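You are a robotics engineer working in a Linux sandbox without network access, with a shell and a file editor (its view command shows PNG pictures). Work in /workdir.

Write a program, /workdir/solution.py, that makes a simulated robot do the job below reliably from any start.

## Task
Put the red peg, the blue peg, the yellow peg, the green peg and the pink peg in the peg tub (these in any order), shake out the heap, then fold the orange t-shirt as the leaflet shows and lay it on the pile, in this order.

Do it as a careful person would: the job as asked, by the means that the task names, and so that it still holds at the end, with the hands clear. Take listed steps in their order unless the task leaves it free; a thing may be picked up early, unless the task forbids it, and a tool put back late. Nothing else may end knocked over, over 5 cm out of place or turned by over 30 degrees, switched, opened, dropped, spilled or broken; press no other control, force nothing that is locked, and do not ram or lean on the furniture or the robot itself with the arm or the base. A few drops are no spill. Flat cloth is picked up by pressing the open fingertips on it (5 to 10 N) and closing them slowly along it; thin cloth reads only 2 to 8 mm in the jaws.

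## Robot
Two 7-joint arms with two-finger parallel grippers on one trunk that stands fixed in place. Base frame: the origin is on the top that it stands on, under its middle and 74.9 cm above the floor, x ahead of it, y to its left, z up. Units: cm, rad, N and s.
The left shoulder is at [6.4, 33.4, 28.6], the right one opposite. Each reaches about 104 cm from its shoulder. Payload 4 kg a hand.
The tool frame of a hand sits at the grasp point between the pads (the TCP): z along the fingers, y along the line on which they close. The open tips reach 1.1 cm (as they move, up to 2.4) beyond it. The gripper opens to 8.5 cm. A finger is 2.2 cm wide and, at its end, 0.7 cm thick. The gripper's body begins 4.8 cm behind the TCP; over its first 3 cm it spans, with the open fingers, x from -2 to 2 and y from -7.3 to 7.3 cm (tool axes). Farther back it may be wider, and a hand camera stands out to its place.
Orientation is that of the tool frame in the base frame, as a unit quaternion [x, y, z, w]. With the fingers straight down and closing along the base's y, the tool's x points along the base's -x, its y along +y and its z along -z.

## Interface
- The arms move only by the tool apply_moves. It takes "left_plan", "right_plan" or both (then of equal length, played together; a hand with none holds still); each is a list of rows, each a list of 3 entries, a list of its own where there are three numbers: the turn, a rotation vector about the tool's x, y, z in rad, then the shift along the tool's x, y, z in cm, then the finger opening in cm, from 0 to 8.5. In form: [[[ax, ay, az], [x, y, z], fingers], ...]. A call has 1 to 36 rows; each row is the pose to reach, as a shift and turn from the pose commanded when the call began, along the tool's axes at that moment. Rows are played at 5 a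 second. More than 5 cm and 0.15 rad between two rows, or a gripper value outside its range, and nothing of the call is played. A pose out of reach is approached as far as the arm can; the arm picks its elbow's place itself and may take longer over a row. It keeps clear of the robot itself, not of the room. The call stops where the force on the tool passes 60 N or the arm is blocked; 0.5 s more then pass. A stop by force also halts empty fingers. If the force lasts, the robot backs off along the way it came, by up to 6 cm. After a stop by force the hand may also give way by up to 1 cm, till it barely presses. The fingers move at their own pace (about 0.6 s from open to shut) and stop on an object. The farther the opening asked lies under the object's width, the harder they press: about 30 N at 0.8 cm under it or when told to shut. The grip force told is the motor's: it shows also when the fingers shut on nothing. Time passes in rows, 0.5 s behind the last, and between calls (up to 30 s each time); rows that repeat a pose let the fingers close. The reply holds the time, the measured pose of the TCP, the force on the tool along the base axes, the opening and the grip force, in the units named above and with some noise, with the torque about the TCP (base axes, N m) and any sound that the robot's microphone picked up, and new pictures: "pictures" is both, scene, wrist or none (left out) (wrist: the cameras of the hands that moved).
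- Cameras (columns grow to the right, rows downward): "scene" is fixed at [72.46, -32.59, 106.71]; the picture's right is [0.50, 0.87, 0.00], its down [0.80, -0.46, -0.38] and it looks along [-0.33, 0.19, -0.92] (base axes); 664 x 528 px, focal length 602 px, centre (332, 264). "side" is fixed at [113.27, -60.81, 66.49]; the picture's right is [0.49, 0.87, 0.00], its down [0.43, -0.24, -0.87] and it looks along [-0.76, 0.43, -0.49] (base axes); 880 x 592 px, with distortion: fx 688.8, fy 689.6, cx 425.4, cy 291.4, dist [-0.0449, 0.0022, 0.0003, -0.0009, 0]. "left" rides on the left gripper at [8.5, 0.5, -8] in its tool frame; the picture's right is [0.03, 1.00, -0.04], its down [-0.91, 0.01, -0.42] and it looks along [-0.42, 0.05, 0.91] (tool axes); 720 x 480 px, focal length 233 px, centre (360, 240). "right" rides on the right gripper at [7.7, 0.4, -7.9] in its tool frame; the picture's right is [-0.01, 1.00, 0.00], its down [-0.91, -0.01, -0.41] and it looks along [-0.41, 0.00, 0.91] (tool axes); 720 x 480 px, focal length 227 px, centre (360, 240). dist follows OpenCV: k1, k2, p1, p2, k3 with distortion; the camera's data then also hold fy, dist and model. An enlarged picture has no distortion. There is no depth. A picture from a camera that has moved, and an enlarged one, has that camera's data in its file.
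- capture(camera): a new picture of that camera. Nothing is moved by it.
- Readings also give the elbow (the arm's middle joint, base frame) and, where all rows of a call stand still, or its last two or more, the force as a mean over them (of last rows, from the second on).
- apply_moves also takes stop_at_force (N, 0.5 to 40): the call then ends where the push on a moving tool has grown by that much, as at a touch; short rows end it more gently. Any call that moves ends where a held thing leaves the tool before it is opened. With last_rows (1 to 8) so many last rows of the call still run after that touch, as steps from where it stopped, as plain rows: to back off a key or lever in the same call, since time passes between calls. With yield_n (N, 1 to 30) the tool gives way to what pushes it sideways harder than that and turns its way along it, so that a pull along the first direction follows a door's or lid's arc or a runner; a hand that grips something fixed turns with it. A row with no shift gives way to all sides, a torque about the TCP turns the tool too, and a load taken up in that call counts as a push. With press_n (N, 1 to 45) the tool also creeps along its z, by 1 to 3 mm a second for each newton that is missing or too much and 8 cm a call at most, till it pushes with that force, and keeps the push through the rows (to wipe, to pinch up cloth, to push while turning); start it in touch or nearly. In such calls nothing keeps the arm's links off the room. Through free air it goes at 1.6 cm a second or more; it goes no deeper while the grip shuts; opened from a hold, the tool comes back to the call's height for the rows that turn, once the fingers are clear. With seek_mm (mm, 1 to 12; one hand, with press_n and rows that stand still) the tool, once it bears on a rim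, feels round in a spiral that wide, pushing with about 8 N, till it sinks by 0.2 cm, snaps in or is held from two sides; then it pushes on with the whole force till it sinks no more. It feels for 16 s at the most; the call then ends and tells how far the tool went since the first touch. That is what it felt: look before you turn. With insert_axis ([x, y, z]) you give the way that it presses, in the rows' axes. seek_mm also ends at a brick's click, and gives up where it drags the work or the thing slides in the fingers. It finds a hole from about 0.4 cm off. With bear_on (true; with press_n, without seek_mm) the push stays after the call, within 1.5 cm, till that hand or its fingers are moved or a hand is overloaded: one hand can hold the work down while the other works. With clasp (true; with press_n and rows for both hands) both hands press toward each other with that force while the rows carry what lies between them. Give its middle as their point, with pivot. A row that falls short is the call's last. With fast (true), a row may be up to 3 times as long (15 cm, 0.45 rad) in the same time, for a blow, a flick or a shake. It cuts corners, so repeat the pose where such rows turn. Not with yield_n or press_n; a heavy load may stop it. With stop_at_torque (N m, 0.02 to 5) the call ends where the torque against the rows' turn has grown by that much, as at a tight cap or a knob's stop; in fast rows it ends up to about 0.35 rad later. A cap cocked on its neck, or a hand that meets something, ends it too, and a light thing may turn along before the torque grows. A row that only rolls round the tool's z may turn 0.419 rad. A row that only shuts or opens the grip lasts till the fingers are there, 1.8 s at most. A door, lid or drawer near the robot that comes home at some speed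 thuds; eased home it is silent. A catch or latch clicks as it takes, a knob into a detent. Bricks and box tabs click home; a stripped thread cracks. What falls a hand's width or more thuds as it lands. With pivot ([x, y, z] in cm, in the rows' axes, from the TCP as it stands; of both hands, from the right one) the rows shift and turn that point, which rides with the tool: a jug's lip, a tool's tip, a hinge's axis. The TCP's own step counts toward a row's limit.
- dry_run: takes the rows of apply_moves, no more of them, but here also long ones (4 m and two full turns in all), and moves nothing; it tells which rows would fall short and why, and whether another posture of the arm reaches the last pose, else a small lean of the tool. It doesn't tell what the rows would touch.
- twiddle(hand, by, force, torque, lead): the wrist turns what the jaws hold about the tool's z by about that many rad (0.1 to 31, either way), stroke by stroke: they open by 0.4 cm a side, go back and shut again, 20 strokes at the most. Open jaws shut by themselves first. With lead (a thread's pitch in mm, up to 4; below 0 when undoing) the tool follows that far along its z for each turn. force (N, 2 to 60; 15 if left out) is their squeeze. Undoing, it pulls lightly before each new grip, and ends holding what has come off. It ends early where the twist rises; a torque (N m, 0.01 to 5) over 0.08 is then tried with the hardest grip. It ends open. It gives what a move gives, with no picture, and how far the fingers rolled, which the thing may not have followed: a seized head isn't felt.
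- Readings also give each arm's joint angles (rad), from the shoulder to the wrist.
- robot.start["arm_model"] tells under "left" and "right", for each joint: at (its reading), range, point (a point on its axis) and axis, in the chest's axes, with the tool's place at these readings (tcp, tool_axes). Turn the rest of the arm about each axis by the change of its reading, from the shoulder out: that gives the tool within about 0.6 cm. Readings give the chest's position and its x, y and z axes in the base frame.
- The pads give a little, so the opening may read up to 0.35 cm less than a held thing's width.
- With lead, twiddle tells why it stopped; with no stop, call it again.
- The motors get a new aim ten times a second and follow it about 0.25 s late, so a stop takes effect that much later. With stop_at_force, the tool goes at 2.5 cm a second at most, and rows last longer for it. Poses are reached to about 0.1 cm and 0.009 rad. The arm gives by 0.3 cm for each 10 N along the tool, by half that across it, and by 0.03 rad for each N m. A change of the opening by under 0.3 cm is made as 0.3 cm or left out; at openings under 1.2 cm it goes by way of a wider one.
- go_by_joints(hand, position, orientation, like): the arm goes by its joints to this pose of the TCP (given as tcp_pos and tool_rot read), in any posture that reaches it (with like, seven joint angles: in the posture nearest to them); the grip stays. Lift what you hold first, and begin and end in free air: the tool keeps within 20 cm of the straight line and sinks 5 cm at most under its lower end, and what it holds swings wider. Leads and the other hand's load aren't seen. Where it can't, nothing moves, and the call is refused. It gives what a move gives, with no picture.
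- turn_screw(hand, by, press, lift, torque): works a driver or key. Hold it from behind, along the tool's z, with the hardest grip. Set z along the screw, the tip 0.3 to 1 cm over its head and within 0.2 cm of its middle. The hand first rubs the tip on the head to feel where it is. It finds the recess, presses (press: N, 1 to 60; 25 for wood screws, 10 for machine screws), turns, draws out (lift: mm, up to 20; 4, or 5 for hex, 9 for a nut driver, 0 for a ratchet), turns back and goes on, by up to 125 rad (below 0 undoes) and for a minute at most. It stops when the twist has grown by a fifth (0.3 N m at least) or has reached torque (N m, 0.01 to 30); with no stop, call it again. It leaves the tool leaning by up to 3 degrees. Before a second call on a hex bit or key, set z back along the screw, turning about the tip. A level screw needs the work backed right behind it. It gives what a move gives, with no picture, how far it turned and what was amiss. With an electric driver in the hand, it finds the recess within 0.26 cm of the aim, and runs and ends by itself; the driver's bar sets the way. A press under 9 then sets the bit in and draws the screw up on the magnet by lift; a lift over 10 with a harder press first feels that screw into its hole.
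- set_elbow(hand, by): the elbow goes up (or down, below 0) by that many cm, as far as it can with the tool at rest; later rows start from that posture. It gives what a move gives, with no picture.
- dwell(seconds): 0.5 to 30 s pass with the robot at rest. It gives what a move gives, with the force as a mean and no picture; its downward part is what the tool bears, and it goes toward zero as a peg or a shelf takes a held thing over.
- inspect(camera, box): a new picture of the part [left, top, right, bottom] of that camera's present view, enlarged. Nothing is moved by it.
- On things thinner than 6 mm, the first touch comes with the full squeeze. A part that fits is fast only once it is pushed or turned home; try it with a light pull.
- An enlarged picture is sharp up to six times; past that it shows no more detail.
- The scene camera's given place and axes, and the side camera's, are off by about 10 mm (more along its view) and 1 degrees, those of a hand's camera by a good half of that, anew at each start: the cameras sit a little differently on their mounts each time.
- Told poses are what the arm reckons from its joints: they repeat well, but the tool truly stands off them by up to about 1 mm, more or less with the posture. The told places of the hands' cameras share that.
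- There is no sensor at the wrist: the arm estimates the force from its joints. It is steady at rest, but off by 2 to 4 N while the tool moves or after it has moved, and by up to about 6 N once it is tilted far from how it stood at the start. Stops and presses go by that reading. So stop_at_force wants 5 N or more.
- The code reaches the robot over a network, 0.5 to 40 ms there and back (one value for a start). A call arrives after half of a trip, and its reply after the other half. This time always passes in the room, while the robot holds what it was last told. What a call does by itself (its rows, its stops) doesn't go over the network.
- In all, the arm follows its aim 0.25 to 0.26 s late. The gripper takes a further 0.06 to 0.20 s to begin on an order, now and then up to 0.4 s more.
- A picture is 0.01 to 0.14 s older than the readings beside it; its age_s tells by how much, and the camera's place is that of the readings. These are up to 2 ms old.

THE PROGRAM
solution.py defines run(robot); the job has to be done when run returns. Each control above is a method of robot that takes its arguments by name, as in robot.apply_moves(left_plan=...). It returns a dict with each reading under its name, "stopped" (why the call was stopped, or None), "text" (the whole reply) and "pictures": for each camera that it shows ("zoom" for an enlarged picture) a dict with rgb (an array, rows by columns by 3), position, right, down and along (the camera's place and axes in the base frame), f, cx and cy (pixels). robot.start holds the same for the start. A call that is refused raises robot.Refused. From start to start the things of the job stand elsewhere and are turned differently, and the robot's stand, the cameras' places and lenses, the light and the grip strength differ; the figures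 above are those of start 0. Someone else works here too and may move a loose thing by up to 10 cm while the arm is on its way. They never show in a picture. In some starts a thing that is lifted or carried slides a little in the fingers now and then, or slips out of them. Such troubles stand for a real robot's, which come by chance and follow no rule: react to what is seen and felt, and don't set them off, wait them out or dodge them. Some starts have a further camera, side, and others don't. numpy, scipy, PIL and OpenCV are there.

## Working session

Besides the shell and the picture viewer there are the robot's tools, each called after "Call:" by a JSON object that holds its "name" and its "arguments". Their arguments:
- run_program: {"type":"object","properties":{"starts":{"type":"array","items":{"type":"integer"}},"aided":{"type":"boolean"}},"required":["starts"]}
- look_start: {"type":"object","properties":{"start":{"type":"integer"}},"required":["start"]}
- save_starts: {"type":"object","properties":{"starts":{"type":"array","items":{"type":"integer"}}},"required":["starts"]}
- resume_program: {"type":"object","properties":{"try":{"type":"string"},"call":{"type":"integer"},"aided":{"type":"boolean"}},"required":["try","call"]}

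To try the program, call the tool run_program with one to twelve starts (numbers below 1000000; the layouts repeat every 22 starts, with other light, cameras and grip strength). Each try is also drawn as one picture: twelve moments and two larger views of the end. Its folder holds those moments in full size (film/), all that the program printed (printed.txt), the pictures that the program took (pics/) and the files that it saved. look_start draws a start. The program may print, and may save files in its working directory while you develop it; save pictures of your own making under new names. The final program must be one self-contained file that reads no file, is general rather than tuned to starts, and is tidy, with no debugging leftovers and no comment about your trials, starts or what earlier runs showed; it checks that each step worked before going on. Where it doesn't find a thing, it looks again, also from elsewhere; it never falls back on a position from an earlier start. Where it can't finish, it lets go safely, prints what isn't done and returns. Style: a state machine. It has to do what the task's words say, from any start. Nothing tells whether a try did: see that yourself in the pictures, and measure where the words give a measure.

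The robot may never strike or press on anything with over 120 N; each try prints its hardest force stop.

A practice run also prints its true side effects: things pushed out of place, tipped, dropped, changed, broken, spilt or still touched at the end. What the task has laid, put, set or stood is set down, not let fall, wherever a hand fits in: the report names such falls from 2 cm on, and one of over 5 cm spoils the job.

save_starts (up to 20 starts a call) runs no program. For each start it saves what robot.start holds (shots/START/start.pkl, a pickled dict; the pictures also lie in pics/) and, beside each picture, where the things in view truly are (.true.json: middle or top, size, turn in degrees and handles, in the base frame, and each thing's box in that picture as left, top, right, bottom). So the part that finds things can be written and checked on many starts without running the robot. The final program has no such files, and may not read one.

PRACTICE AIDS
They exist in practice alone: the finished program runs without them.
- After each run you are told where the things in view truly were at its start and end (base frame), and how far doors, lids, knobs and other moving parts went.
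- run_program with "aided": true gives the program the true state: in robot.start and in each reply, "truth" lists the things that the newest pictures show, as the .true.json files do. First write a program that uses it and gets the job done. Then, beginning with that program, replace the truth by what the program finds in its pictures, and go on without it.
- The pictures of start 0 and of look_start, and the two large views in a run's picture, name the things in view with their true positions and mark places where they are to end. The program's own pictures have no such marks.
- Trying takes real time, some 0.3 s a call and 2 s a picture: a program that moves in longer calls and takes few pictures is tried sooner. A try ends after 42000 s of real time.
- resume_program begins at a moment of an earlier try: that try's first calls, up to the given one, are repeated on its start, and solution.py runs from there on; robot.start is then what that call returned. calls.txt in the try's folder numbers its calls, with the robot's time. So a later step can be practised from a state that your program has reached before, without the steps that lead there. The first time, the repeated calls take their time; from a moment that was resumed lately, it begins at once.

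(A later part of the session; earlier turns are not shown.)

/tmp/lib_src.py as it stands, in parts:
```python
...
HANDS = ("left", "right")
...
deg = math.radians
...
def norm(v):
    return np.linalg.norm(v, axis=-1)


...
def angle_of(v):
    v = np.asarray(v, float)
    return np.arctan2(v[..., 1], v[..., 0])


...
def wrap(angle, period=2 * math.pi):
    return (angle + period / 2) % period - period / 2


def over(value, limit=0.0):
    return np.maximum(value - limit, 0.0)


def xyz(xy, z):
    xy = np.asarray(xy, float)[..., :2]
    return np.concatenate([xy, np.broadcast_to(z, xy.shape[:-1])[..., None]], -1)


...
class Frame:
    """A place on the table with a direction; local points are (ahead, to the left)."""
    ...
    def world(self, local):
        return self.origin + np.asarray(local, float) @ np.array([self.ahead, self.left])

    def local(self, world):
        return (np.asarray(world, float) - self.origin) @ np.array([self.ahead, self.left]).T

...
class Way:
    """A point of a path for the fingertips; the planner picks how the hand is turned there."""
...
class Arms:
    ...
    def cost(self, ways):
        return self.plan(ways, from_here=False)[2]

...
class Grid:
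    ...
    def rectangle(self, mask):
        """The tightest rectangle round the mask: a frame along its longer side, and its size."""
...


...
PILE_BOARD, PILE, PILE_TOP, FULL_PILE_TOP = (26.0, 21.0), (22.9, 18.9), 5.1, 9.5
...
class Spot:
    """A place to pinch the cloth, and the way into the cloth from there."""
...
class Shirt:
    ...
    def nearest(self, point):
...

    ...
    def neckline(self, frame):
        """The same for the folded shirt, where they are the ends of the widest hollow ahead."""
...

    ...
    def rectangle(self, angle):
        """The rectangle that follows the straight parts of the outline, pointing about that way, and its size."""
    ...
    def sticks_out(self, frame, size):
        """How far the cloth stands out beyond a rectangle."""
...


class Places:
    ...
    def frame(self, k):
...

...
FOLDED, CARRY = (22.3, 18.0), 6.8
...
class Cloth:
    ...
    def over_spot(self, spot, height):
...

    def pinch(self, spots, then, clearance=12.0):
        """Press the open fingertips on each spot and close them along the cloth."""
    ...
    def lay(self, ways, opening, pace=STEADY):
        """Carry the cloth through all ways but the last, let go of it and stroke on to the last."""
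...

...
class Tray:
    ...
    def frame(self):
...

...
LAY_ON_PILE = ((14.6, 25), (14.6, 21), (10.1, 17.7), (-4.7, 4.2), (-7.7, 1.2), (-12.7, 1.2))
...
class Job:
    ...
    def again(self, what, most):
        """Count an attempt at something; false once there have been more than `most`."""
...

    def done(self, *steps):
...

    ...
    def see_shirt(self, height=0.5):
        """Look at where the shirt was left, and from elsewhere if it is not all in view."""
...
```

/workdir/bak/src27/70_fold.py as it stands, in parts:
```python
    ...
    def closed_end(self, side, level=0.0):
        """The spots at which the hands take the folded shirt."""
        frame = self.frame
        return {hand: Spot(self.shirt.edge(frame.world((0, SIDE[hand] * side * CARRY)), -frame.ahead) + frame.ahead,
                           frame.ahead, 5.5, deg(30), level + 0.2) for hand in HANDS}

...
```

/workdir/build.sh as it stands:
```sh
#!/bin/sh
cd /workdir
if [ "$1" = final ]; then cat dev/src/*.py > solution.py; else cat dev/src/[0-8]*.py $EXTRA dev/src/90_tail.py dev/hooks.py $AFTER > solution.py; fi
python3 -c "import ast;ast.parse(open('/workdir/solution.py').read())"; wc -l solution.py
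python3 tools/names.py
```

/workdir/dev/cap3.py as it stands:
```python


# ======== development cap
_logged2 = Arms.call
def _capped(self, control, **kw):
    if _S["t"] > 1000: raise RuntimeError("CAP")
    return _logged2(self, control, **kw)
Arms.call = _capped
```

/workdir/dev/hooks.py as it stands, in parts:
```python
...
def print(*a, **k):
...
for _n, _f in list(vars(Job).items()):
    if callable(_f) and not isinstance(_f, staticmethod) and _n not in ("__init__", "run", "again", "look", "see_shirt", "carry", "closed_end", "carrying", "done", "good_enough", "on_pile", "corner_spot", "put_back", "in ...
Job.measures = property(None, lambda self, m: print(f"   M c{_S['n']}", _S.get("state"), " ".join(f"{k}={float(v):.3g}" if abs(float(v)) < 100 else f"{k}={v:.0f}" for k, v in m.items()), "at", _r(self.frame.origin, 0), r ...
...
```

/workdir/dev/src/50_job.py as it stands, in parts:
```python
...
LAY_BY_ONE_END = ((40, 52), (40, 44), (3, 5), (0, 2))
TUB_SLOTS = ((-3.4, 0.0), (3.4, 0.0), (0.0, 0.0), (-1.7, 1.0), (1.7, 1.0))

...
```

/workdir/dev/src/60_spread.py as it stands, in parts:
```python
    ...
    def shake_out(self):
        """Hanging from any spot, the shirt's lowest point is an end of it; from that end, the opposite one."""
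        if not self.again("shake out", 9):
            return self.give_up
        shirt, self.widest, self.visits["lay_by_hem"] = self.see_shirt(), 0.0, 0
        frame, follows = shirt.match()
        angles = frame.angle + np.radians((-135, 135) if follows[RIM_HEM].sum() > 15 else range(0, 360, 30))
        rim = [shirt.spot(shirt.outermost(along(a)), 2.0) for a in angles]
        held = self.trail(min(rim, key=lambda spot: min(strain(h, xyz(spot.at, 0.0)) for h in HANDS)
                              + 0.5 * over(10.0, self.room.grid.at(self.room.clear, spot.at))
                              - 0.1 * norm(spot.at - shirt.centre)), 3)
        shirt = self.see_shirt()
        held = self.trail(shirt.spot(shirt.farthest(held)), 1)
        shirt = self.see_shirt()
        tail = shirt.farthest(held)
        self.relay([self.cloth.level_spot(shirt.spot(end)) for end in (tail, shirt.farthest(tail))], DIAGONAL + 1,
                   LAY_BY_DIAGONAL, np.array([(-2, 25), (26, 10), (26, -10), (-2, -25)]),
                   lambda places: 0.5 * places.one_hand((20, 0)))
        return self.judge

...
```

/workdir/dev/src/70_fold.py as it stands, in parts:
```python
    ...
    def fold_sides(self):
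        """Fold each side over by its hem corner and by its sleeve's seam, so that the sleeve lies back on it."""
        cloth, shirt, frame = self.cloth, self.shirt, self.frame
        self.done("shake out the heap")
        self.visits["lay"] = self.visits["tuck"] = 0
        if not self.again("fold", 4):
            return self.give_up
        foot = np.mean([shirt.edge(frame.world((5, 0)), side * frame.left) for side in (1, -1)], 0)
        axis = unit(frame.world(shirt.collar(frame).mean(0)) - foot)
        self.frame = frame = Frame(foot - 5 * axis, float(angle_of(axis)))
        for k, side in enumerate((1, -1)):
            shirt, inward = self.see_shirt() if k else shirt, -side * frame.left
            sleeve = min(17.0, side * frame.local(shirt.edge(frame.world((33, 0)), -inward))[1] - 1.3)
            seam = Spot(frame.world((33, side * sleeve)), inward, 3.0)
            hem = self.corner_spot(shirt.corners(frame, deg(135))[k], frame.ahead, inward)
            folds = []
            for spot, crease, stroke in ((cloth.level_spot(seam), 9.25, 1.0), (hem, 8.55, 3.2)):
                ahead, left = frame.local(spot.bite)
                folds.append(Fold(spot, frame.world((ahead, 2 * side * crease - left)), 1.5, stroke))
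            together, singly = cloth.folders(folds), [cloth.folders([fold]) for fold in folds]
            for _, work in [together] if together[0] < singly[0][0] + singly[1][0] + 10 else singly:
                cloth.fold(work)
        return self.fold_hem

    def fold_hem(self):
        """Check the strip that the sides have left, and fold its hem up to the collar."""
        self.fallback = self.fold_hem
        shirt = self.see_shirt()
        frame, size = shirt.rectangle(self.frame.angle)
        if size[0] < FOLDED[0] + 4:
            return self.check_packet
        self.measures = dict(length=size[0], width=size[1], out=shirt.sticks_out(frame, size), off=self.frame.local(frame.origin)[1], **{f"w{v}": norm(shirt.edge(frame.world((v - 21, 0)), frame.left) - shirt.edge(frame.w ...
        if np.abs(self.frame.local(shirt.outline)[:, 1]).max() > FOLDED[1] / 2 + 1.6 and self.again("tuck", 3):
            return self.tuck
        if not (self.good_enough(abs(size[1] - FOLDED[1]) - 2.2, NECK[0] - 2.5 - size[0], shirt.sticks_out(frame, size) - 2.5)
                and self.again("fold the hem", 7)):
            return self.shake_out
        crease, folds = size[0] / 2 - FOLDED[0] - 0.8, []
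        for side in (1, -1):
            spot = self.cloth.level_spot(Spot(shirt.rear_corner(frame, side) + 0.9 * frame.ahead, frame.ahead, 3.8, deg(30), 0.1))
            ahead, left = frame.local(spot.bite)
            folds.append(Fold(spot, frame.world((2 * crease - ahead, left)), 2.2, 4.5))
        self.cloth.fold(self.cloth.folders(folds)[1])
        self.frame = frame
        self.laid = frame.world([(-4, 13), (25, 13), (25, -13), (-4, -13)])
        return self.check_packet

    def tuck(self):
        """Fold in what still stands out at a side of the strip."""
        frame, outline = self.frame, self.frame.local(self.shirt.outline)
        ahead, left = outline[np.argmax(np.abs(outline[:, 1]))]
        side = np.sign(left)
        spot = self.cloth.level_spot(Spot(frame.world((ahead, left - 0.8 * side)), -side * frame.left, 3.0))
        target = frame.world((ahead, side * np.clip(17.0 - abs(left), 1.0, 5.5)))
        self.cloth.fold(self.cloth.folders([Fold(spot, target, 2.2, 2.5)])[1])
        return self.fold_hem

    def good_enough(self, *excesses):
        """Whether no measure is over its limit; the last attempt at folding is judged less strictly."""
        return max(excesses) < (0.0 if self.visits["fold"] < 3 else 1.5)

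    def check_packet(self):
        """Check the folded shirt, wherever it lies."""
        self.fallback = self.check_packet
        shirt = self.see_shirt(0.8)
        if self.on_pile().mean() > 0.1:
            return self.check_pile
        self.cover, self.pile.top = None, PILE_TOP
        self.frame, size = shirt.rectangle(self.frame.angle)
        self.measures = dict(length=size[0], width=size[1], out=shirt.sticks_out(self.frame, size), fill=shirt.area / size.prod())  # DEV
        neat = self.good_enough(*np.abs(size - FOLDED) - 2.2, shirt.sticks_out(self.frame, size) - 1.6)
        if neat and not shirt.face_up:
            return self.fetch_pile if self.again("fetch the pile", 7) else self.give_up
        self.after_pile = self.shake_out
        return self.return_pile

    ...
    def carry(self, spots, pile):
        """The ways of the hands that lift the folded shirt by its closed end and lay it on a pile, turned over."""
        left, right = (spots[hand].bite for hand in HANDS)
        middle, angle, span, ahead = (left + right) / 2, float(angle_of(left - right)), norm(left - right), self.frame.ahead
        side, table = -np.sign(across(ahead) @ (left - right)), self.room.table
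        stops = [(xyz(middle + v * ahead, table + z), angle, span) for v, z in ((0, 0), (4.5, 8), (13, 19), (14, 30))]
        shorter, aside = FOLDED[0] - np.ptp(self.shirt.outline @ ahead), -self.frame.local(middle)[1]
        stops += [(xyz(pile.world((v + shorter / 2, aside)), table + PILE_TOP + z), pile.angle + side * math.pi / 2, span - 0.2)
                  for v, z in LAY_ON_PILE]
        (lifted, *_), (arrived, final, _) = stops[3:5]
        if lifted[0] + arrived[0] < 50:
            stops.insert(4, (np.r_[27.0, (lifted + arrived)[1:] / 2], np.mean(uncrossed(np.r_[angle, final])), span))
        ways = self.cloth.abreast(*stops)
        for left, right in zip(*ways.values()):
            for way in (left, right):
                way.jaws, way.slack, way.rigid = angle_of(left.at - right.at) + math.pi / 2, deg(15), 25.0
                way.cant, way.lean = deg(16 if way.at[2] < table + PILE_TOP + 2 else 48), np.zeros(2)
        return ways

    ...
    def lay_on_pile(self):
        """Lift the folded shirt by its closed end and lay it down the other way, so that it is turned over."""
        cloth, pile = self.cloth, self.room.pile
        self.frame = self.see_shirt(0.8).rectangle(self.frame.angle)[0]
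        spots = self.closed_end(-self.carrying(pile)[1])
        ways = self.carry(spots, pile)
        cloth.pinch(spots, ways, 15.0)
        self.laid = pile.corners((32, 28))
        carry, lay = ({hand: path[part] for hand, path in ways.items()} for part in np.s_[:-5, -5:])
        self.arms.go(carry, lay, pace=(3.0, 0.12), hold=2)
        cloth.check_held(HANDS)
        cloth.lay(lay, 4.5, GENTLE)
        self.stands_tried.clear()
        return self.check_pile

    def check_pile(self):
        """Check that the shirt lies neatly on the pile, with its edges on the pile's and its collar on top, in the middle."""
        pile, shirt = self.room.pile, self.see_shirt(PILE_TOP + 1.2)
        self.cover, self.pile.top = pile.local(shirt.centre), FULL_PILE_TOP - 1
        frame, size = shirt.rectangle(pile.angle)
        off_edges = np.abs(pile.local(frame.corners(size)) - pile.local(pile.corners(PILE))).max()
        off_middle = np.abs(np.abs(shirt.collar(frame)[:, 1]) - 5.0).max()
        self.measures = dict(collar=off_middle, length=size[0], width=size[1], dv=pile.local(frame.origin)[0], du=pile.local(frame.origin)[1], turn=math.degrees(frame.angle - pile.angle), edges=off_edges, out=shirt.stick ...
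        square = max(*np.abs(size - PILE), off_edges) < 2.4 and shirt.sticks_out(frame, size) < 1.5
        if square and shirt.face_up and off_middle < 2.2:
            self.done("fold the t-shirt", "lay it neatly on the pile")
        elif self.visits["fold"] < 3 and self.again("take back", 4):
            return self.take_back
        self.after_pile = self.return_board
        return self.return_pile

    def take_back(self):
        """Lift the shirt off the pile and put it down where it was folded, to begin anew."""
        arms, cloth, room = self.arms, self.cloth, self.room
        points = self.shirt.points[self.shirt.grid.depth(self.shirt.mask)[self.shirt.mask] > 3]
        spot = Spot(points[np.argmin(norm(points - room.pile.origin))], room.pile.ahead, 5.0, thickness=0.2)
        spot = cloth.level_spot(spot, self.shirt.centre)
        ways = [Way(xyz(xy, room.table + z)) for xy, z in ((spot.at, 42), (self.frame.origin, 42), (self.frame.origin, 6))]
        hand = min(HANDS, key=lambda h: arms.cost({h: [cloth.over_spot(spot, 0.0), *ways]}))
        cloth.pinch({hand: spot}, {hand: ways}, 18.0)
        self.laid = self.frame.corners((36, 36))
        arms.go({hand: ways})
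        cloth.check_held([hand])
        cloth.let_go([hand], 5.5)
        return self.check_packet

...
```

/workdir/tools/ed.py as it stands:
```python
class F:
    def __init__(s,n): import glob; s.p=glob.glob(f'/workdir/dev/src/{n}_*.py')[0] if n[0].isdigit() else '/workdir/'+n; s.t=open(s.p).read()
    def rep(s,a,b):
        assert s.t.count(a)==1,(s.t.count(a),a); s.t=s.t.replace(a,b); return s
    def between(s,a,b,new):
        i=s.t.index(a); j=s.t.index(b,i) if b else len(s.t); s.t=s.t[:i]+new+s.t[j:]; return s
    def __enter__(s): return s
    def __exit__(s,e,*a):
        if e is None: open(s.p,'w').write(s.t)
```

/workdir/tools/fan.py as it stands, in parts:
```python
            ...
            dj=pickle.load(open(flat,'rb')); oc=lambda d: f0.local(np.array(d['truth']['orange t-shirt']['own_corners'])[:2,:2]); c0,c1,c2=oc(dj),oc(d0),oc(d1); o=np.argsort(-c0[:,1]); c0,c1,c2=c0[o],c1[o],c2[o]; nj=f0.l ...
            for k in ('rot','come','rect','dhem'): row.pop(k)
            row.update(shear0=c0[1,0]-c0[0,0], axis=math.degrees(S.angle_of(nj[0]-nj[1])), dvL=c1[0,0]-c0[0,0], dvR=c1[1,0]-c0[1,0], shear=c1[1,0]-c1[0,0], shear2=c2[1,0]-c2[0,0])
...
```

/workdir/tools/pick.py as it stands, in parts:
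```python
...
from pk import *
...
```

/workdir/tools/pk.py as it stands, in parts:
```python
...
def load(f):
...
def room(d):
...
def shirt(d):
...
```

View /workdir/view/a.png

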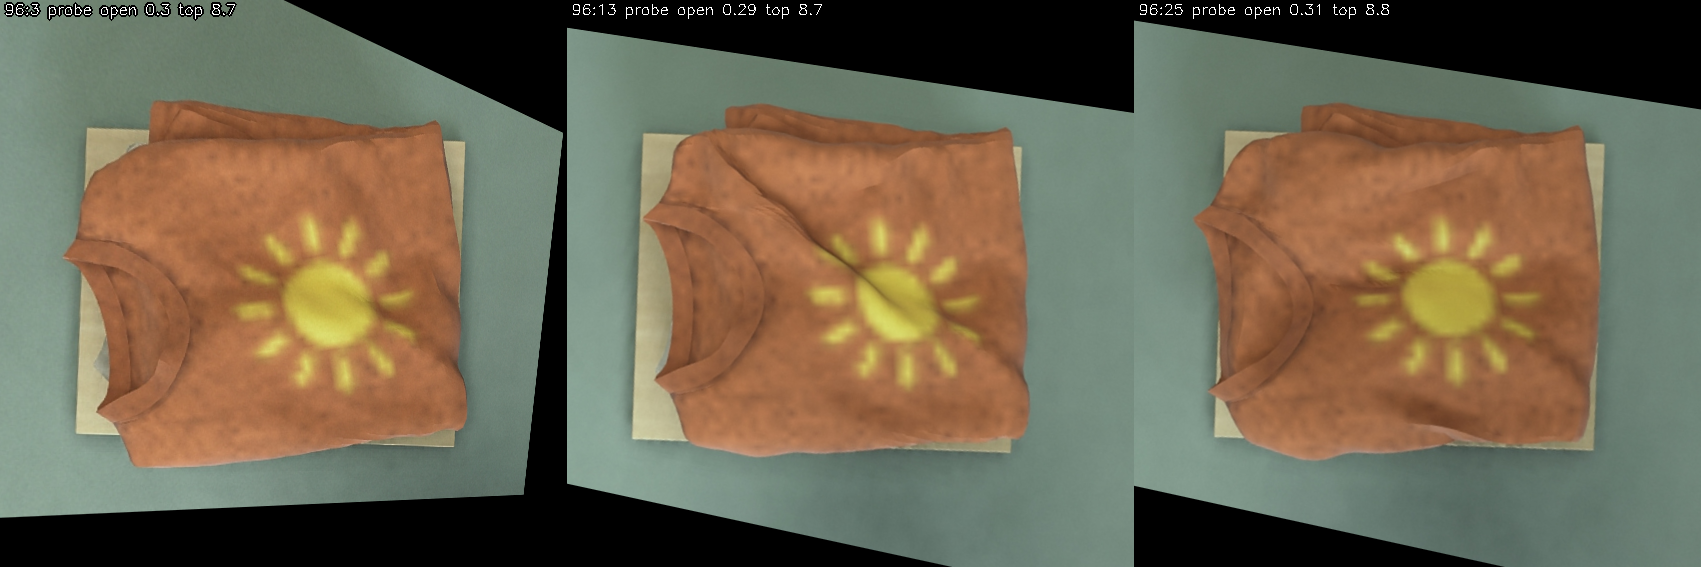

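```bash
cd /workdir && python3 - <<'E'
import sys; sys.path.insert(0,'tools')
from ed import F
with F('70') as f:
    f.rep('''        stops += [(xyz(pile.world((v + shorter / 2, aside)), table + PILE_TOP + z), pile.angle + side * math.pi / 2, span - 0.2)
                  for v, z in LAY_ON_PILE]''','''        slant = 0.5 * wrap(self.frame.angle + math.pi / 2 - angle, math.pi)
        lane = Frame(pile.world((shorter / 2 + 0.2, aside + 8 * slant)), pile.angle + slant)
        stops += [(xyz(lane.world((v, 0)), table + PILE_TOP + z), lane.angle + side * math.pi / 2, span - 0.2) for v, z in LAY_ON_PILE]''')
    f.rep('''        self.stands_tried.clear()
        return self.check_pile
''','''        self.stands_tried, self.visits["straighten"] = [], 0
        return self.check_pile
''')
    f.between('''        off_middle = np.abs(np.abs(shirt.collar''','''    def take_back(self):''','''        off_middle = np.abs(shirt.neckline(frame) - COLLAR_ON_PILE)[:, 1].max()
        self.measures = dict(collar=off_middle, length=size[0], width=size[1], dv=pile.local(frame.origin)[0], du=pile.local(frame.origin)[1], turn=math.degrees(frame.angle - pile.angle), edges=off_edges, out=shirt.sticks_out(frame, size), pull=self.collar_pull()[0], nu=shirt.neckline(pile)[:, 1].mean(), nv=shirt.neckline(pile)[:, 0].mean())  # DEV
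        if shirt.face_up and off_edges < 5 and 1.6 < self.collar_pull()[0] < 7 and self.again("straighten", 3):
            return self.straighten
        square = np.abs(size - FOLDED - 0.2).max() < 2.2 and off_edges < 2.4 and shirt.sticks_out(frame, size) < 1.5
        if square and shirt.face_up and off_middle < 2.4:
            self.done("fold the t-shirt", "lay it neatly on the pile")
        elif self.visits["fold"] < FOLDINGS and self.again("take back", 6):
            return self.take_back
        self.after_pile = self.return_board
        return self.return_pile

    def collar_pull(self):
        """How far a tip of the collar wants to be pulled outward or ahead, on which side, and its shift on the pile."""
        shifts = COLLAR_ON_PILE - self.shirt.neckline(self.room.pile)
        return max((norm(over(shift * (1, side))), side, shift) for side, shift in zip((1, -1), shifts))

    def straighten(self):
        """Draw the shirt's upper half into line with the pile by one shoulder."""
        cloth, pile = self.cloth, self.room.pile
        (_, side, shift), (left, right) = self.collar_pull(), pile.world(self.shirt.neckline(pile))
        neck = Frame((left + right) / 2, angle_of(left - right) - math.pi / 2)
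        spot = Spot(self.shirt.nearest(neck.world((-0.9, 6.6 * side))) - 0.9 * neck.ahead, -neck.ahead, 3.0, deg(30))
        start, shift = pile.local(spot.bite), np.maximum(shift, (-0.5, -np.inf))
        ways = [Way(xyz(pile.world(start + share * shift + (ahead, 0)), self.room.table + PILE_TOP + height), 0.0, neck.angle,
                    deg(45), deg(56), deg(48), rigid=5.0)
                for share, ahead, height in ((0.2, -0.3, 4.5), (1.1, -0.3, 4.5), (1, 0, 1), (1, 2.5, 1))]
        hand = min(HANDS, key=lambda h: self.arms.cost({h: [cloth.over_spot(spot, 0.0), *ways]}))
        cloth.pinch({hand: spot}, {hand: ways}, 15.0)
        cloth.lay({hand: ways}, 3.0, (1.5, 0.1))
        return self.check_pile

''')
    f.rep('if not self.again("fold", 4):','if not self.again("fold", FOLDINGS + 1):')
    f.rep('(0.0 if self.visits["fold"] < 3 else 1.5)','(0.0 if self.visits["fold"] < FOLDINGS else 1.5)')
    f.rep('self.again("fold the hem", 7)','self.again("fold the hem", 9)')
    f.rep('self.again("fetch the pile", 7)','self.again("fetch the pile", 9)')
with F('50') as f:
    f.rep('''TUB_SLOTS =''','''COLLAR_ON_PILE = np.array([(11.3, 5.1), (11.3, -5.1)])
FOLDINGS = 4
TUB_SLOTS =''')
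with F('60') as f:
    f.rep('self.again("shake out", 9)','self.again("shake out", 11)')
E
sed -i 's/"tries", "shift_top")/"tries", "collar_pull")/' dev/hooks.py
sed -n '/def between/,/^$/p' tools/ed.py; grep -c 'def take_back' dev/src/70_fold.py
sed -i "s/for k in ('rot','come','rect','dhem'): row.pop(k)/for k in ('rot','come','dhem'): row.pop(k)/" tools/fan.py; python3 tools/fan.py 34 35 36 37 >/dev/null; python3 - <<'E'
import pickle,numpy as np
K,X=pickle.load(open('/tmp/fan.pkl','rb')); D=dict(zip(K,X.T)); D['droll']=D['roll']-D['roll0']; D['sl']=D['rect']-D['bite']
for y in ('neck','hem'):
    for xs in (('sl','droll'),('bite','droll')):
        A=np.c_[np.ones(len(X)),np.array([D[k] for k in xs]).T]; c,*_=np.linalg.lstsq(A,-D[y],rcond=None); r=-D[y]-A@c
        print(y,'(pile left +)',xs,c.round(3),r.std().round(2))
E
grep -h 'M c.* \(fold_hem\|check_packet\|check_pile\)' runs/03[567]_*/log.txt | sed 's/ at \[.*//' | awk '{o="";for(i=4;i<=NF;i++) if($i~/^(out|width)=/) o=o" "$i; printf "%s%s", substr($3,7,3) o " |", ($3=="check_pile")?"\n":" "}' | sed 's/width=//g; s/out=//g' | awk -F'|' 'NF>2{print $(NF-3) "|" $(NF-2) "|" $(NF-1)}' | sort -k3 -n
```

```text
    def between(s,a,b,new):
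        i=s.t.index(a); j=s.t.index(b,i) if b else len(s.t); s.t=s.t[:i]+new+s.t[j:]; return s
    def __enter__(s): return s
    def __exit__(s,e,*a):
        if e is None: open(s.p,'w').write(s.t)
1
neck (pile left +) ('sl', 'droll') [ 0.856 -0.306 -0.104] 1.17
neck (pile left +) ('bite', 'droll') [ 0.758  0.235 -0.117] 1.3
hem (pile left +) ('sl', 'droll') [-0.056 -0.062 -0.128] 1.08
hem (pile left +) ('bite', 'droll') [-0.181  0.117 -0.121] 1.03
 pac 17.8 0.292 | pac 17.8 0.275 | pil 17.5 0.318 
em 18.3 0.405 | pac 18.5 0.283 | pil 19.3 0.482 
 em 17.4 0.438 | pac 18.2 0.362 | pil 18.2 0.495 
 em 17.7 0.458 | pac 17.5 0.599 | pil 18.2 0.297 
 em 18 0.481 | pac 18.5 0.765 | pil 20.3 1.23 
 pac 18.6 0.487 | pac 18.6 0.454 | pil 19.5 0.314 
 em 18.4 0.492 | pac 18.3 0.601 | pil 20.2 0.492 
em 17 0.511 | pac 17.5 0.438 | pil 18.5 0.994 
 em 18.5 0.514 | pac 18.6 0.398 | pil 19.2 0.456 
em 17.8 0.557 | pac 18 0.498 | pil 18.5 0.375 
em 16.7 0.561 | pac 16.7 0.664 | pil 16.3 0.772 
 em 17.2 0.568 | pac 17.3 0.412 | pil 18.1 0.664 
 em 18 0.592 | pac 18.2 0.461 | pil 18.4 1.24 
 em 19 0.644 | pac 19.3 0.767 | pil 18.8 0.358 
 em 18 0.691 | pac 19.6 0.439 | pil 20.6 1.41 
 em 18.2 0.691 | pac 19.2 0.437 | pil 19.8 0.605 
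 pac 17.8 0.711 | pac 17.8 0.762 | pil 19.1 1.68 
em 17.5 0.763 | pac 18 0.24 | pil 19.1 0.877 
 em 17.9 0.768 | pac 18.5 0.811 | pil 19.9 1.56 
 em 17.1 0.787 | pac 17.2 0.255 | pil 16.6 1.68 
 em 18.4 0.788 | pac 18.3 0.641 | pil 20 1.21 
 em 17.1 0.792 | pac 17.5 0.248 | pil 17.6 0.395 
em 19.4 0.844 | pac 19.6 0.789 | pil 11.1 5.23 
em 17.5 0.875 | pac 17 0.688 | pil 16.8 0.332 
 em 17.7 0.904 | pac 17.5 0.593 | pil 19.1 0.802 
 em 17.8 0.914 | pac 18.7 0.177 | pil 18.1 0.388 
 em 17.3 0.963 | pac 17.5 1.15 | pil 19.8 0.354 
 em 17.2 1.03 | pac 17.2 1.21 | pil 17.7 1.62 
em 17.4 1.04 | pac 17.3 0.734 | pil 17 0.341 
em 18 1.13 | pac 18.6 0.605 | pil 18.3 0.503 
em 18.8 1.18 | pac 19.2 0.585 | pil 18.2 1.14 
em 18 1.45 | pac 18.2 0.652 | pil 20 1.66 
 em 18.2 1.61 | pac 20.1 0.245 | pil 19.5 0.994 
em 18.7 2 | pac 19.8 0.982 | pil 20.5 0.751 
```

```bash
cd /workdir && python3 - <<'E'
import sys; sys.path.insert(0,'tools')
from ed import F
with F('70') as f:
    f.rep('''        if np.abs(self.frame.local(shirt.outline)[:, 1]).max() > FOLDED[1] / 2 + 1.6 and self.again("tuck", 3):
            return self.tuck''','''        if self.overhang().max() > 0 and self.again("tuck", 3):
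            return self.tuck''')
    f.rep('''    def tuck(self):''','''    def overhang(self):
        """How much too far each point of the strip's outline lies from its middle line or from its side."""
        outline, (strip, size) = self.shirt.outline, self.shirt.rectangle(self.frame.angle)
        return np.maximum(np.abs(self.frame.local(outline)[:, 1]) - FOLDED[1] / 2 - 1.6,
                          np.abs(strip.local(outline)[:, 1]) - size[1] / 2 - 1.3)

    def tuck(self):''')
    f.rep('''        frame, outline = self.frame, self.frame.local(self.shirt.outline)
        ahead, left = outline[np.argmax(np.abs(outline[:, 1]))]
''','''        frame = self.frame
        ahead, left = frame.local(self.shirt.outline[np.argmax(self.overhang())])
''')
E
sed -i 's/"tries", "collar_pull")/"tries", "collar_pull", "overhang")/' dev/hooks.py
python3 tools/bed.py runs/038_start96/p013.pkl check_pile && AFTER=dev/bed.py ./build.sh
```

```text
2385 solution.py
undefined spot pt 657
```

Call:
{"name": "resume_program", "arguments": {"try": "038_start96", "call": 222, "aided": true}}

```text
start 96: the program ran to its end; ended at 414 s after 2 calls; force stops 0; side effects: wa pile board was pushed out of place; picture: runs/040_start96/film.png
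truly, at the start (base frame, cm): red peg middle [23.0, -15.8, 1.5], turned 100.0 degrees; peg tub inside top [27.1, -3.7, 1.3], turned 6.0 degrees; blue peg middle [16.7, -19.8, 0.6], turned -81.0 degrees; yellow peg middle [33.8, -14.9, 1.5], turned 97.0 degrees; green peg middle [32.3, -28.1, 1.5], turned 32.0 degrees; pink peg middle [17.2, -29.5, 0.6], turned -76.0 degrees; orange t-shirt middle [64.5, 9.2, 3.1], its own corners (two of the hem, then the upper outer ends) [[66.7, 1.6, 0.1], [64.3, 8.5, 0.1], [73.1, 16.2, 0.1], [58.2, 2.2, 0.1]], the middle of its top edge [64.9, 17.9, 0.5], 21% lying open; folding leaflet middle [51.0, 32.4, 13.2], turned 0.0 degrees; peg tub middle [27.1, -3.7, 2.7], turned 6.0 degrees; peg board middle [28.2, -13.7, 0.4], turned 6.0 degrees
truly, at the end (base frame, cm): red peg middle [22.5, -4.6, 1.9], turned 114.0 degrees; peg tub inside top [27.1, -3.8, 1.3], turned 6.0 degrees; blue peg middle [27.2, -4.0, 1.9], turned -86.0 degrees; yellow peg middle [30.5, -3.6, 1.9], turned 97.0 degrees; green peg middle [25.4, -3.4, 1.9], turned 88.0 degrees; pink peg middle [28.9, -3.5, 1.9], turned -83.0 degrees; orange t-shirt middle [79.8, -0.8, 6.4], its own corners (two of the hem, then the upper outer ends) [[75.3, 7.5, 5.9], [87.5, 7.4, 5.6], [89.0, 6.0, 7.0], [78.5, 0.2, 5.5]], the middle of its top edge [77.2, 10.2, 5.2], 30% lying open; folded cream t-shirt middle [80.3, 0.4, 4.0], turned -1.0 degrees; folded blue t-shirt middle [81.7, 0.3, 1.9], turned -3.0 degrees; pile board middle [80.8, 0.3, 0.4], turned -2.0 degrees
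```

```bash
cd /workdir && grep -v 'capture\|apply_m' runs/040_start96/log.txt | cut -c1-170; Z=34 C=0.08 N=4 python3 tools/pick.py 40 $(grep inspect runs/040_start96/log.txt | head -4 | sed 's/ *c\([0-9]*\).*/96:\1/')
```

```text
Not done: fold the t-shirt; lay it neatly on the pile
END t=0 real=12 cpu=1Traceback (most recent call last):
  File "/workdir/tools/pick.py", line 10, in <module>
    sheet(ims,'/workdir/view/a.png',int(os.environ.get('N',4)))
    ~~~~~^^^^^^^^^^^^^^^^^^^^^^^^^^^^^^^^^^^^^^^^^^^^^^^^^^^^^^
  File "/workdir/tools/pk.py", line 35, in sheet
    h = max(i.shape[0] for i in ims); w = max(i.shape[1] for i in ims); rows = -(-len(ims) // cols)
ValueError: max() iterable argument is empty
```

View /workdir/view/a.png

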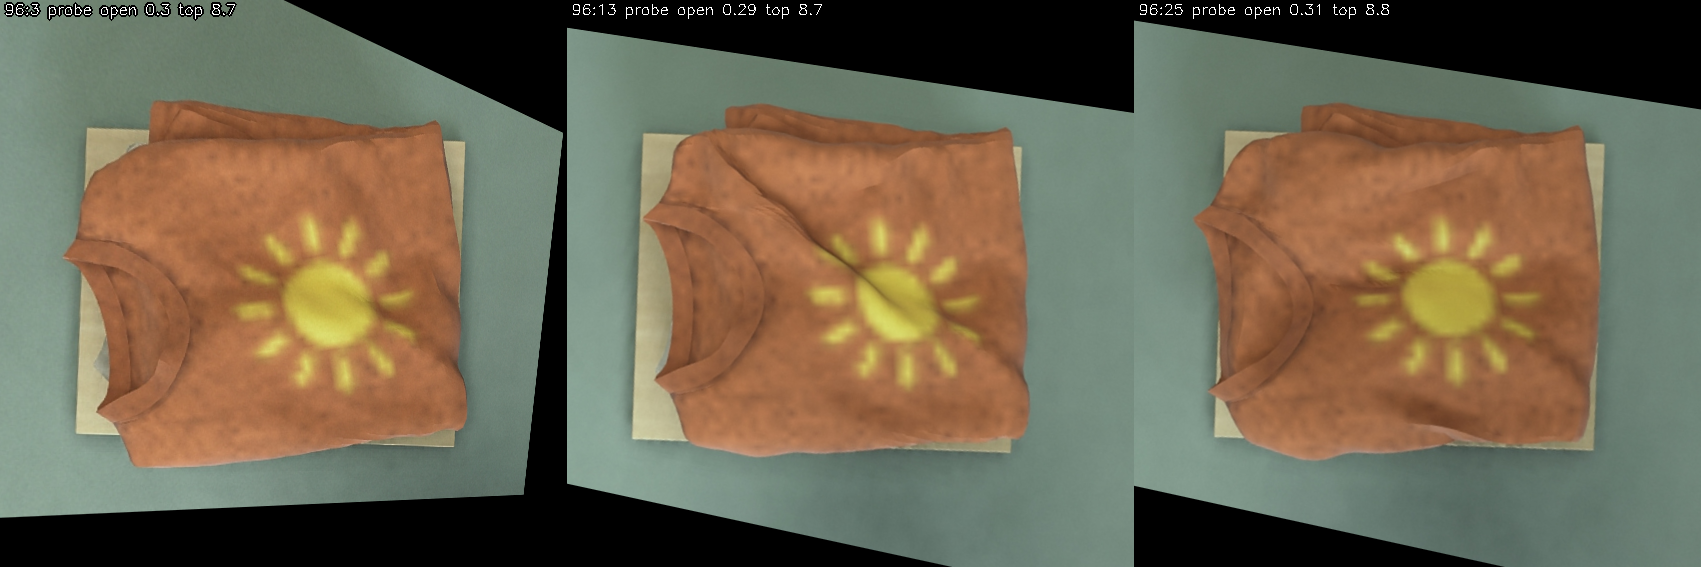

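```bash
cd /workdir && python3 tools/bed.py runs/037_start96/p223.pkl check_pile && AFTER=dev/bed.py ./build.sh
```

```text
2385 solution.py
undefined spot pt 657
```

Call:
{"name": "resume_program", "arguments": {"try": "038_start96", "call": 222, "aided": true}}

```text
start 96: the program ran to its end; ended at 442 s after 18 calls; force stops 0; side effects: wa pile board was pushed out of place; picture: runs/041_start96/film.png
truly, at the start (base frame, cm): red peg middle [23.0, -15.8, 1.5], turned 100.0 degrees; peg tub inside top [27.1, -3.7, 1.3], turned 6.0 degrees; blue peg middle [16.7, -19.8, 0.6], turned -81.0 degrees; yellow peg middle [33.8, -14.9, 1.5], turned 97.0 degrees; green peg middle [32.3, -28.1, 1.5], turned 32.0 degrees; pink peg middle [17.2, -29.5, 0.6], turned -76.0 degrees; orange t-shirt middle [64.5, 9.2, 3.1], its own corners (two of the hem, then the upper outer ends) [[66.7, 1.6, 0.1], [64.3, 8.5, 0.1], [73.1, 16.2, 0.1], [58.2, 2.2, 0.1]], the middle of its top edge [64.9, 17.9, 0.5], 21% lying open; folding leaflet middle [51.0, 32.4, 13.2], turned 0.0 degrees; peg tub middle [27.1, -3.7, 2.7], turned 6.0 degrees; peg board middle [28.2, -13.7, 0.4], turned 6.0 degrees
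truly, at the end (base frame, cm): red peg middle [22.5, -4.6, 1.9], turned 114.0 degrees; peg tub inside top [27.1, -3.8, 1.3], turned 6.0 degrees; blue peg middle [27.2, -4.0, 1.9], turned -86.0 degrees; yellow peg middle [30.5, -3.6, 1.9], turned 97.0 degrees; green peg middle [25.4, -3.4, 1.9], turned 88.0 degrees; pink peg middle [28.9, -3.5, 1.9], turned -83.0 degrees; orange t-shirt middle [80.4, -0.7, 6.4], its own corners (two of the hem, then the upper outer ends) [[76.4, 8.1, 5.9], [87.6, 7.0, 5.4], [89.2, 5.6, 7.0], [78.5, 0.1, 5.5]], the middle of its top edge [80.4, 10.3, 5.2], 29% lying open; folding leaflet middle [51.0, 32.4, 13.2], turned 0.0 degrees
```

```bash
cd /workdir && grep -v 'capture\|apply_m' runs/041_start96/log.txt | cut -c1-170 | head -30; Z=34 C=0.08 N=4 python3 tools/pick.py 41 $(grep inspect runs/041_start96/log.txt | head -4 | sed 's/ *c\([0-9]*\).*/96:\1/')
```

```text
== check_pile t=0 c0
   c3 [17s] t=418.4 inspect # open 0.3 top 8.8 own [[75.0, 8.0], [88.0, 7.0], [89.0, 6.0], [78.0, 0.0]] neck [77.0, 10.0, 5.0]
   M c3 check_pile collar=2.78 length=22.8 width=20.4 dv=0.0454 du=0.349 turn=3.26 edges=1.71 out=1.21 pull=3.81 nu=3.33 nv=11.2 at [59.0, -19.0] 287 open 0.3
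== straighten t=418.4 c3
== check_pile t=433.6 c10
   c13 [115s] t=436.3 inspect # open 0.29 top 8.8 own [[76.0, 8.0], [88.0, 7.0], [89.0, 6.0], [78.0, 0.0]] neck [80.0, 10.0, 5.0]
   M c13 check_pile collar=1.25 length=22.6 width=19.4 dv=0.133 du=-0.372 turn=-2.57 edges=1.14 out=0.69 pull=0.362 nu=0.0748 nv=11.3 at [59.0, -19.0] 287 open 0.29
== return_pile t=436.3 c13
== return_board t=436.3 c13
== stop t=436.3 c13
== clear_hands t=436.3 c13
END t=442.0 real=119 cpu=3
/workdir/view/a.png (425, 850, 3)
```

View /workdir/view/a.png

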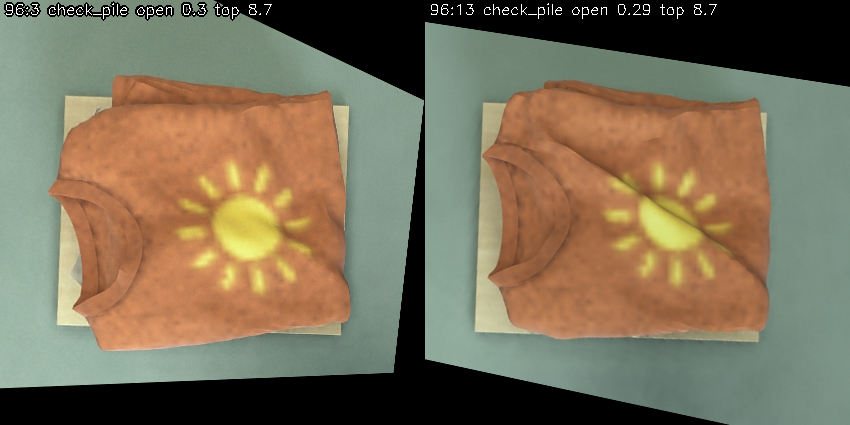

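```bash
cd /workdir && python3 - <<'E'
import sys; sys.path.insert(0,'tools')
from ed import F
with F('70') as f:
    f.between('''    def straighten(self):''','''        neck = Frame(''','''    def straighten(self):
        """Draw the shirt's upper half into line by one shoulder, and draw out the crease that this leaves by the other."""
        _, side, shift = self.collar_pull()
        self.pull_shoulder(side, np.maximum(shift, (-0.8, -np.inf)))
        if abs(shift[1]) > 2:
            self.see_shirt(PILE_TOP + 1.2)
            self.pull_shoulder(-side, np.array([0.35 * abs(shift[1]), 0.0]))
        return self.check_pile

    def pull_shoulder(self, side, shift):
        cloth, pile = self.cloth, self.room.pile
        left, right = pile.world(self.shirt.neckline(pile))
''')
    f.rep('''        start, shift = pile.local(spot.bite), np.maximum(shift, (-0.5, -np.inf))
        ways = [Way(xyz(pile.world(start + share * shift + (ahead, 0)), self.room.table + PILE_TOP + height), 0.0, neck.angle,''','''        start, level = pile.local(spot.bite), self.room.table + PILE_TOP
        ways = [Way(xyz(pile.world(start + share * shift + (ahead, 0)), level + height), 0.0, neck.angle,''')
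E
sed -i 's/"overhang")/"overhang", "pull_shoulder")/' dev/hooks.py;  AFTER=dev/bed.py ./build.sh
```

```text
2393 solution.py
undefined spot pt 657
```

Call:
{"name": "resume_program", "arguments": {"try": "038_start96", "call": 222, "aided": true}}

```text
start 96: the program ran to its end; ended at 457 s after 30 calls; force stops 0; side effects: wa pile board was pushed out of place; picture: runs/042_start96/film.png
truly, at the start (base frame, cm): red peg middle [23.0, -15.8, 1.5], turned 100.0 degrees; peg tub inside top [27.1, -3.7, 1.3], turned 6.0 degrees; blue peg middle [16.7, -19.8, 0.6], turned -81.0 degrees; yellow peg middle [33.8, -14.9, 1.5], turned 97.0 degrees; green peg middle [32.3, -28.1, 1.5], turned 32.0 degrees; pink peg middle [17.2, -29.5, 0.6], turned -76.0 degrees; orange t-shirt middle [64.5, 9.2, 3.1], its own corners (two of the hem, then the upper outer ends) [[66.7, 1.6, 0.1], [64.3, 8.5, 0.1], [73.1, 16.2, 0.1], [58.2, 2.2, 0.1]], the middle of its top edge [64.9, 17.9, 0.5], 21% lying open; folding leaflet middle [51.0, 32.4, 13.2], turned 0.0 degrees; peg tub middle [27.1, -3.7, 2.7], turned 6.0 degrees; peg board middle [28.2, -13.7, 0.4], turned 6.0 degrees
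truly, at the end (base frame, cm): red peg middle [22.5, -4.6, 1.9], turned 114.0 degrees; peg tub inside top [27.1, -3.8, 1.3], turned 6.0 degrees; blue peg middle [27.2, -4.0, 1.9], turned -86.0 degrees; yellow peg middle [30.5, -3.6, 1.9], turned 97.0 degrees; green peg middle [25.4, -3.4, 1.9], turned 88.0 degrees; pink peg middle [28.9, -3.5, 1.9], turned -83.0 degrees; orange t-shirt middle [80.2, -0.3, 6.3], its own corners (two of the hem, then the upper outer ends) [[76.1, 8.2, 5.6], [87.3, 6.9, 5.4], [88.9, 5.8, 6.9], [78.3, 0.2, 5.5]], the middle of its top edge [80.3, 11.3, 5.2], 29% lying open; folding leaflet middle [51.0, 32.4, 13.2], turned 0.0 degrees
```

```bash
cd /workdir && grep 'M c\|apply_m1 \|END\|: ' runs/042_start96/log.txt | cut -c1-170 | head -30; Z=34 C=0.08 N=4 python3 tools/pick.py 42 $(grep inspect runs/042_start96/log.txt | head -4 | sed 's/ *c\([0-9]*\).*/96:\1/')
```

```text
   M c3 check_pile collar=2.76 length=22.8 width=20.4 dv=0.103 du=0.345 turn=3.37 edges=1.73 out=1.2 pull=3.81 nu=3.33 nv=11.2 at [59.0, -19.0] 287 open 0.3
   c6 [73s] t=426.2 apply_m1 L[83.3,9.6,5.3] h-4 l[25,-2] o0.2 F[-2,1,4] sw4
   c8 [163s] t=431.4 apply_m1 L[87.3,9.1,5.7] h-4 l[28,-1] o2.99 F[1,-0,0] sw3
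   c16 [237s] t=440.3 apply_m1 L[74,8,5.4] h1 l[13,-0] o0.0 F[-2,-1,12] sw3
   c18 [294s] t=443.3 apply_m1 L[74.1,8,5.3] h1 l[13,1] o0.65 F[-5,3,17] sw3
   c20 [344s] t=446.8 apply_m1 L[73.7,9.5,5.1] h1 l[14,0] o2.99 F[-1,-0,4] sw4
   M c25 check_pile collar=0.87 length=23.1 width=19.4 dv=0.604 du=-0.236 turn=-2.18 edges=1.04 out=0.591 pull=0.185 nu=0.0228 nv=12.2 at [59.0, -19.0] 287 open 0.29
   c26 [373s] t=453.7 apply_m1 L[68.4,3.4,33.3] h-15 l[22,-9] o2.79 F[-2,-1,-2] sw2 R[41.9,-43.9,36.6] h-15 l[0,-0] o2.79 F[1,0,-0] sw3
END t=457.4 real=376 cpu=4
/workdir/view/a.png (425, 1275, 3)
```

View /workdir/view/a.png

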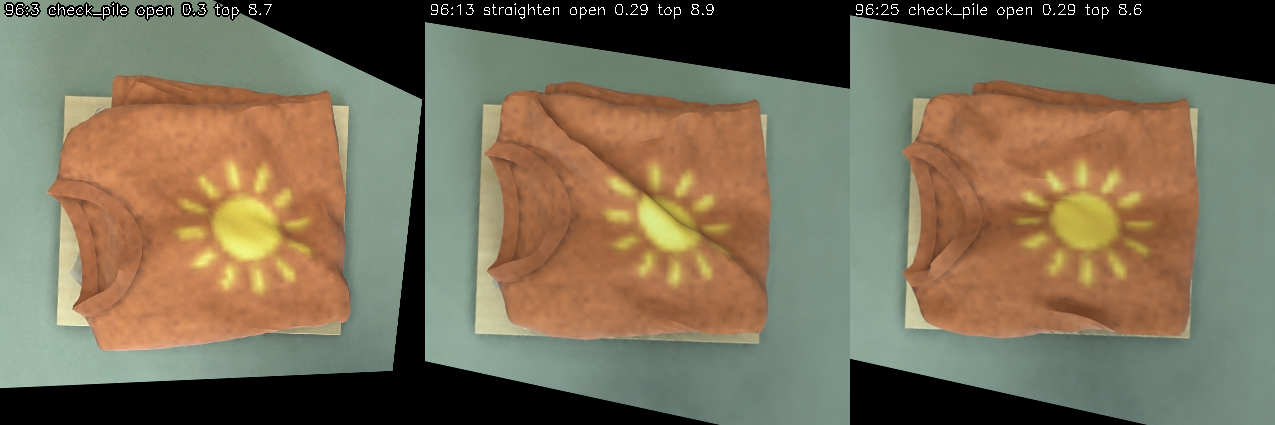

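```bash
cd /workdir && AFTER="dev/cap3.py" ./build.sh && cp -r dev/src bak/src37 && cd tools && timeout 280 python3 dry.py 2 2>&1 | tail -5 | cut -c1-200
```

```text
2382 solution.py
undefined spot pt 657
2 board [0. 0.] 0 side  1 bench 15.8 [54. 10.] 260 hem 1 shou 1 side 0 hem 1 pile 3 [71.  5.] 22 pile 4[[22,-6],[19,-6],[19,-6]] pile 2 sim 140 cpu 26
2 board [0. 0.] 0 side -1 bench 15.2 [54. 10.] 260 hem 1 shou 1 side 0 hem 1 pile 3 [71.  5.] 22 pile 4[[22,-6],[19,-6],[19,-6]] pile 2 sim 140 cpu 26
/workdir/view/a.png (320, 310, 3)
```

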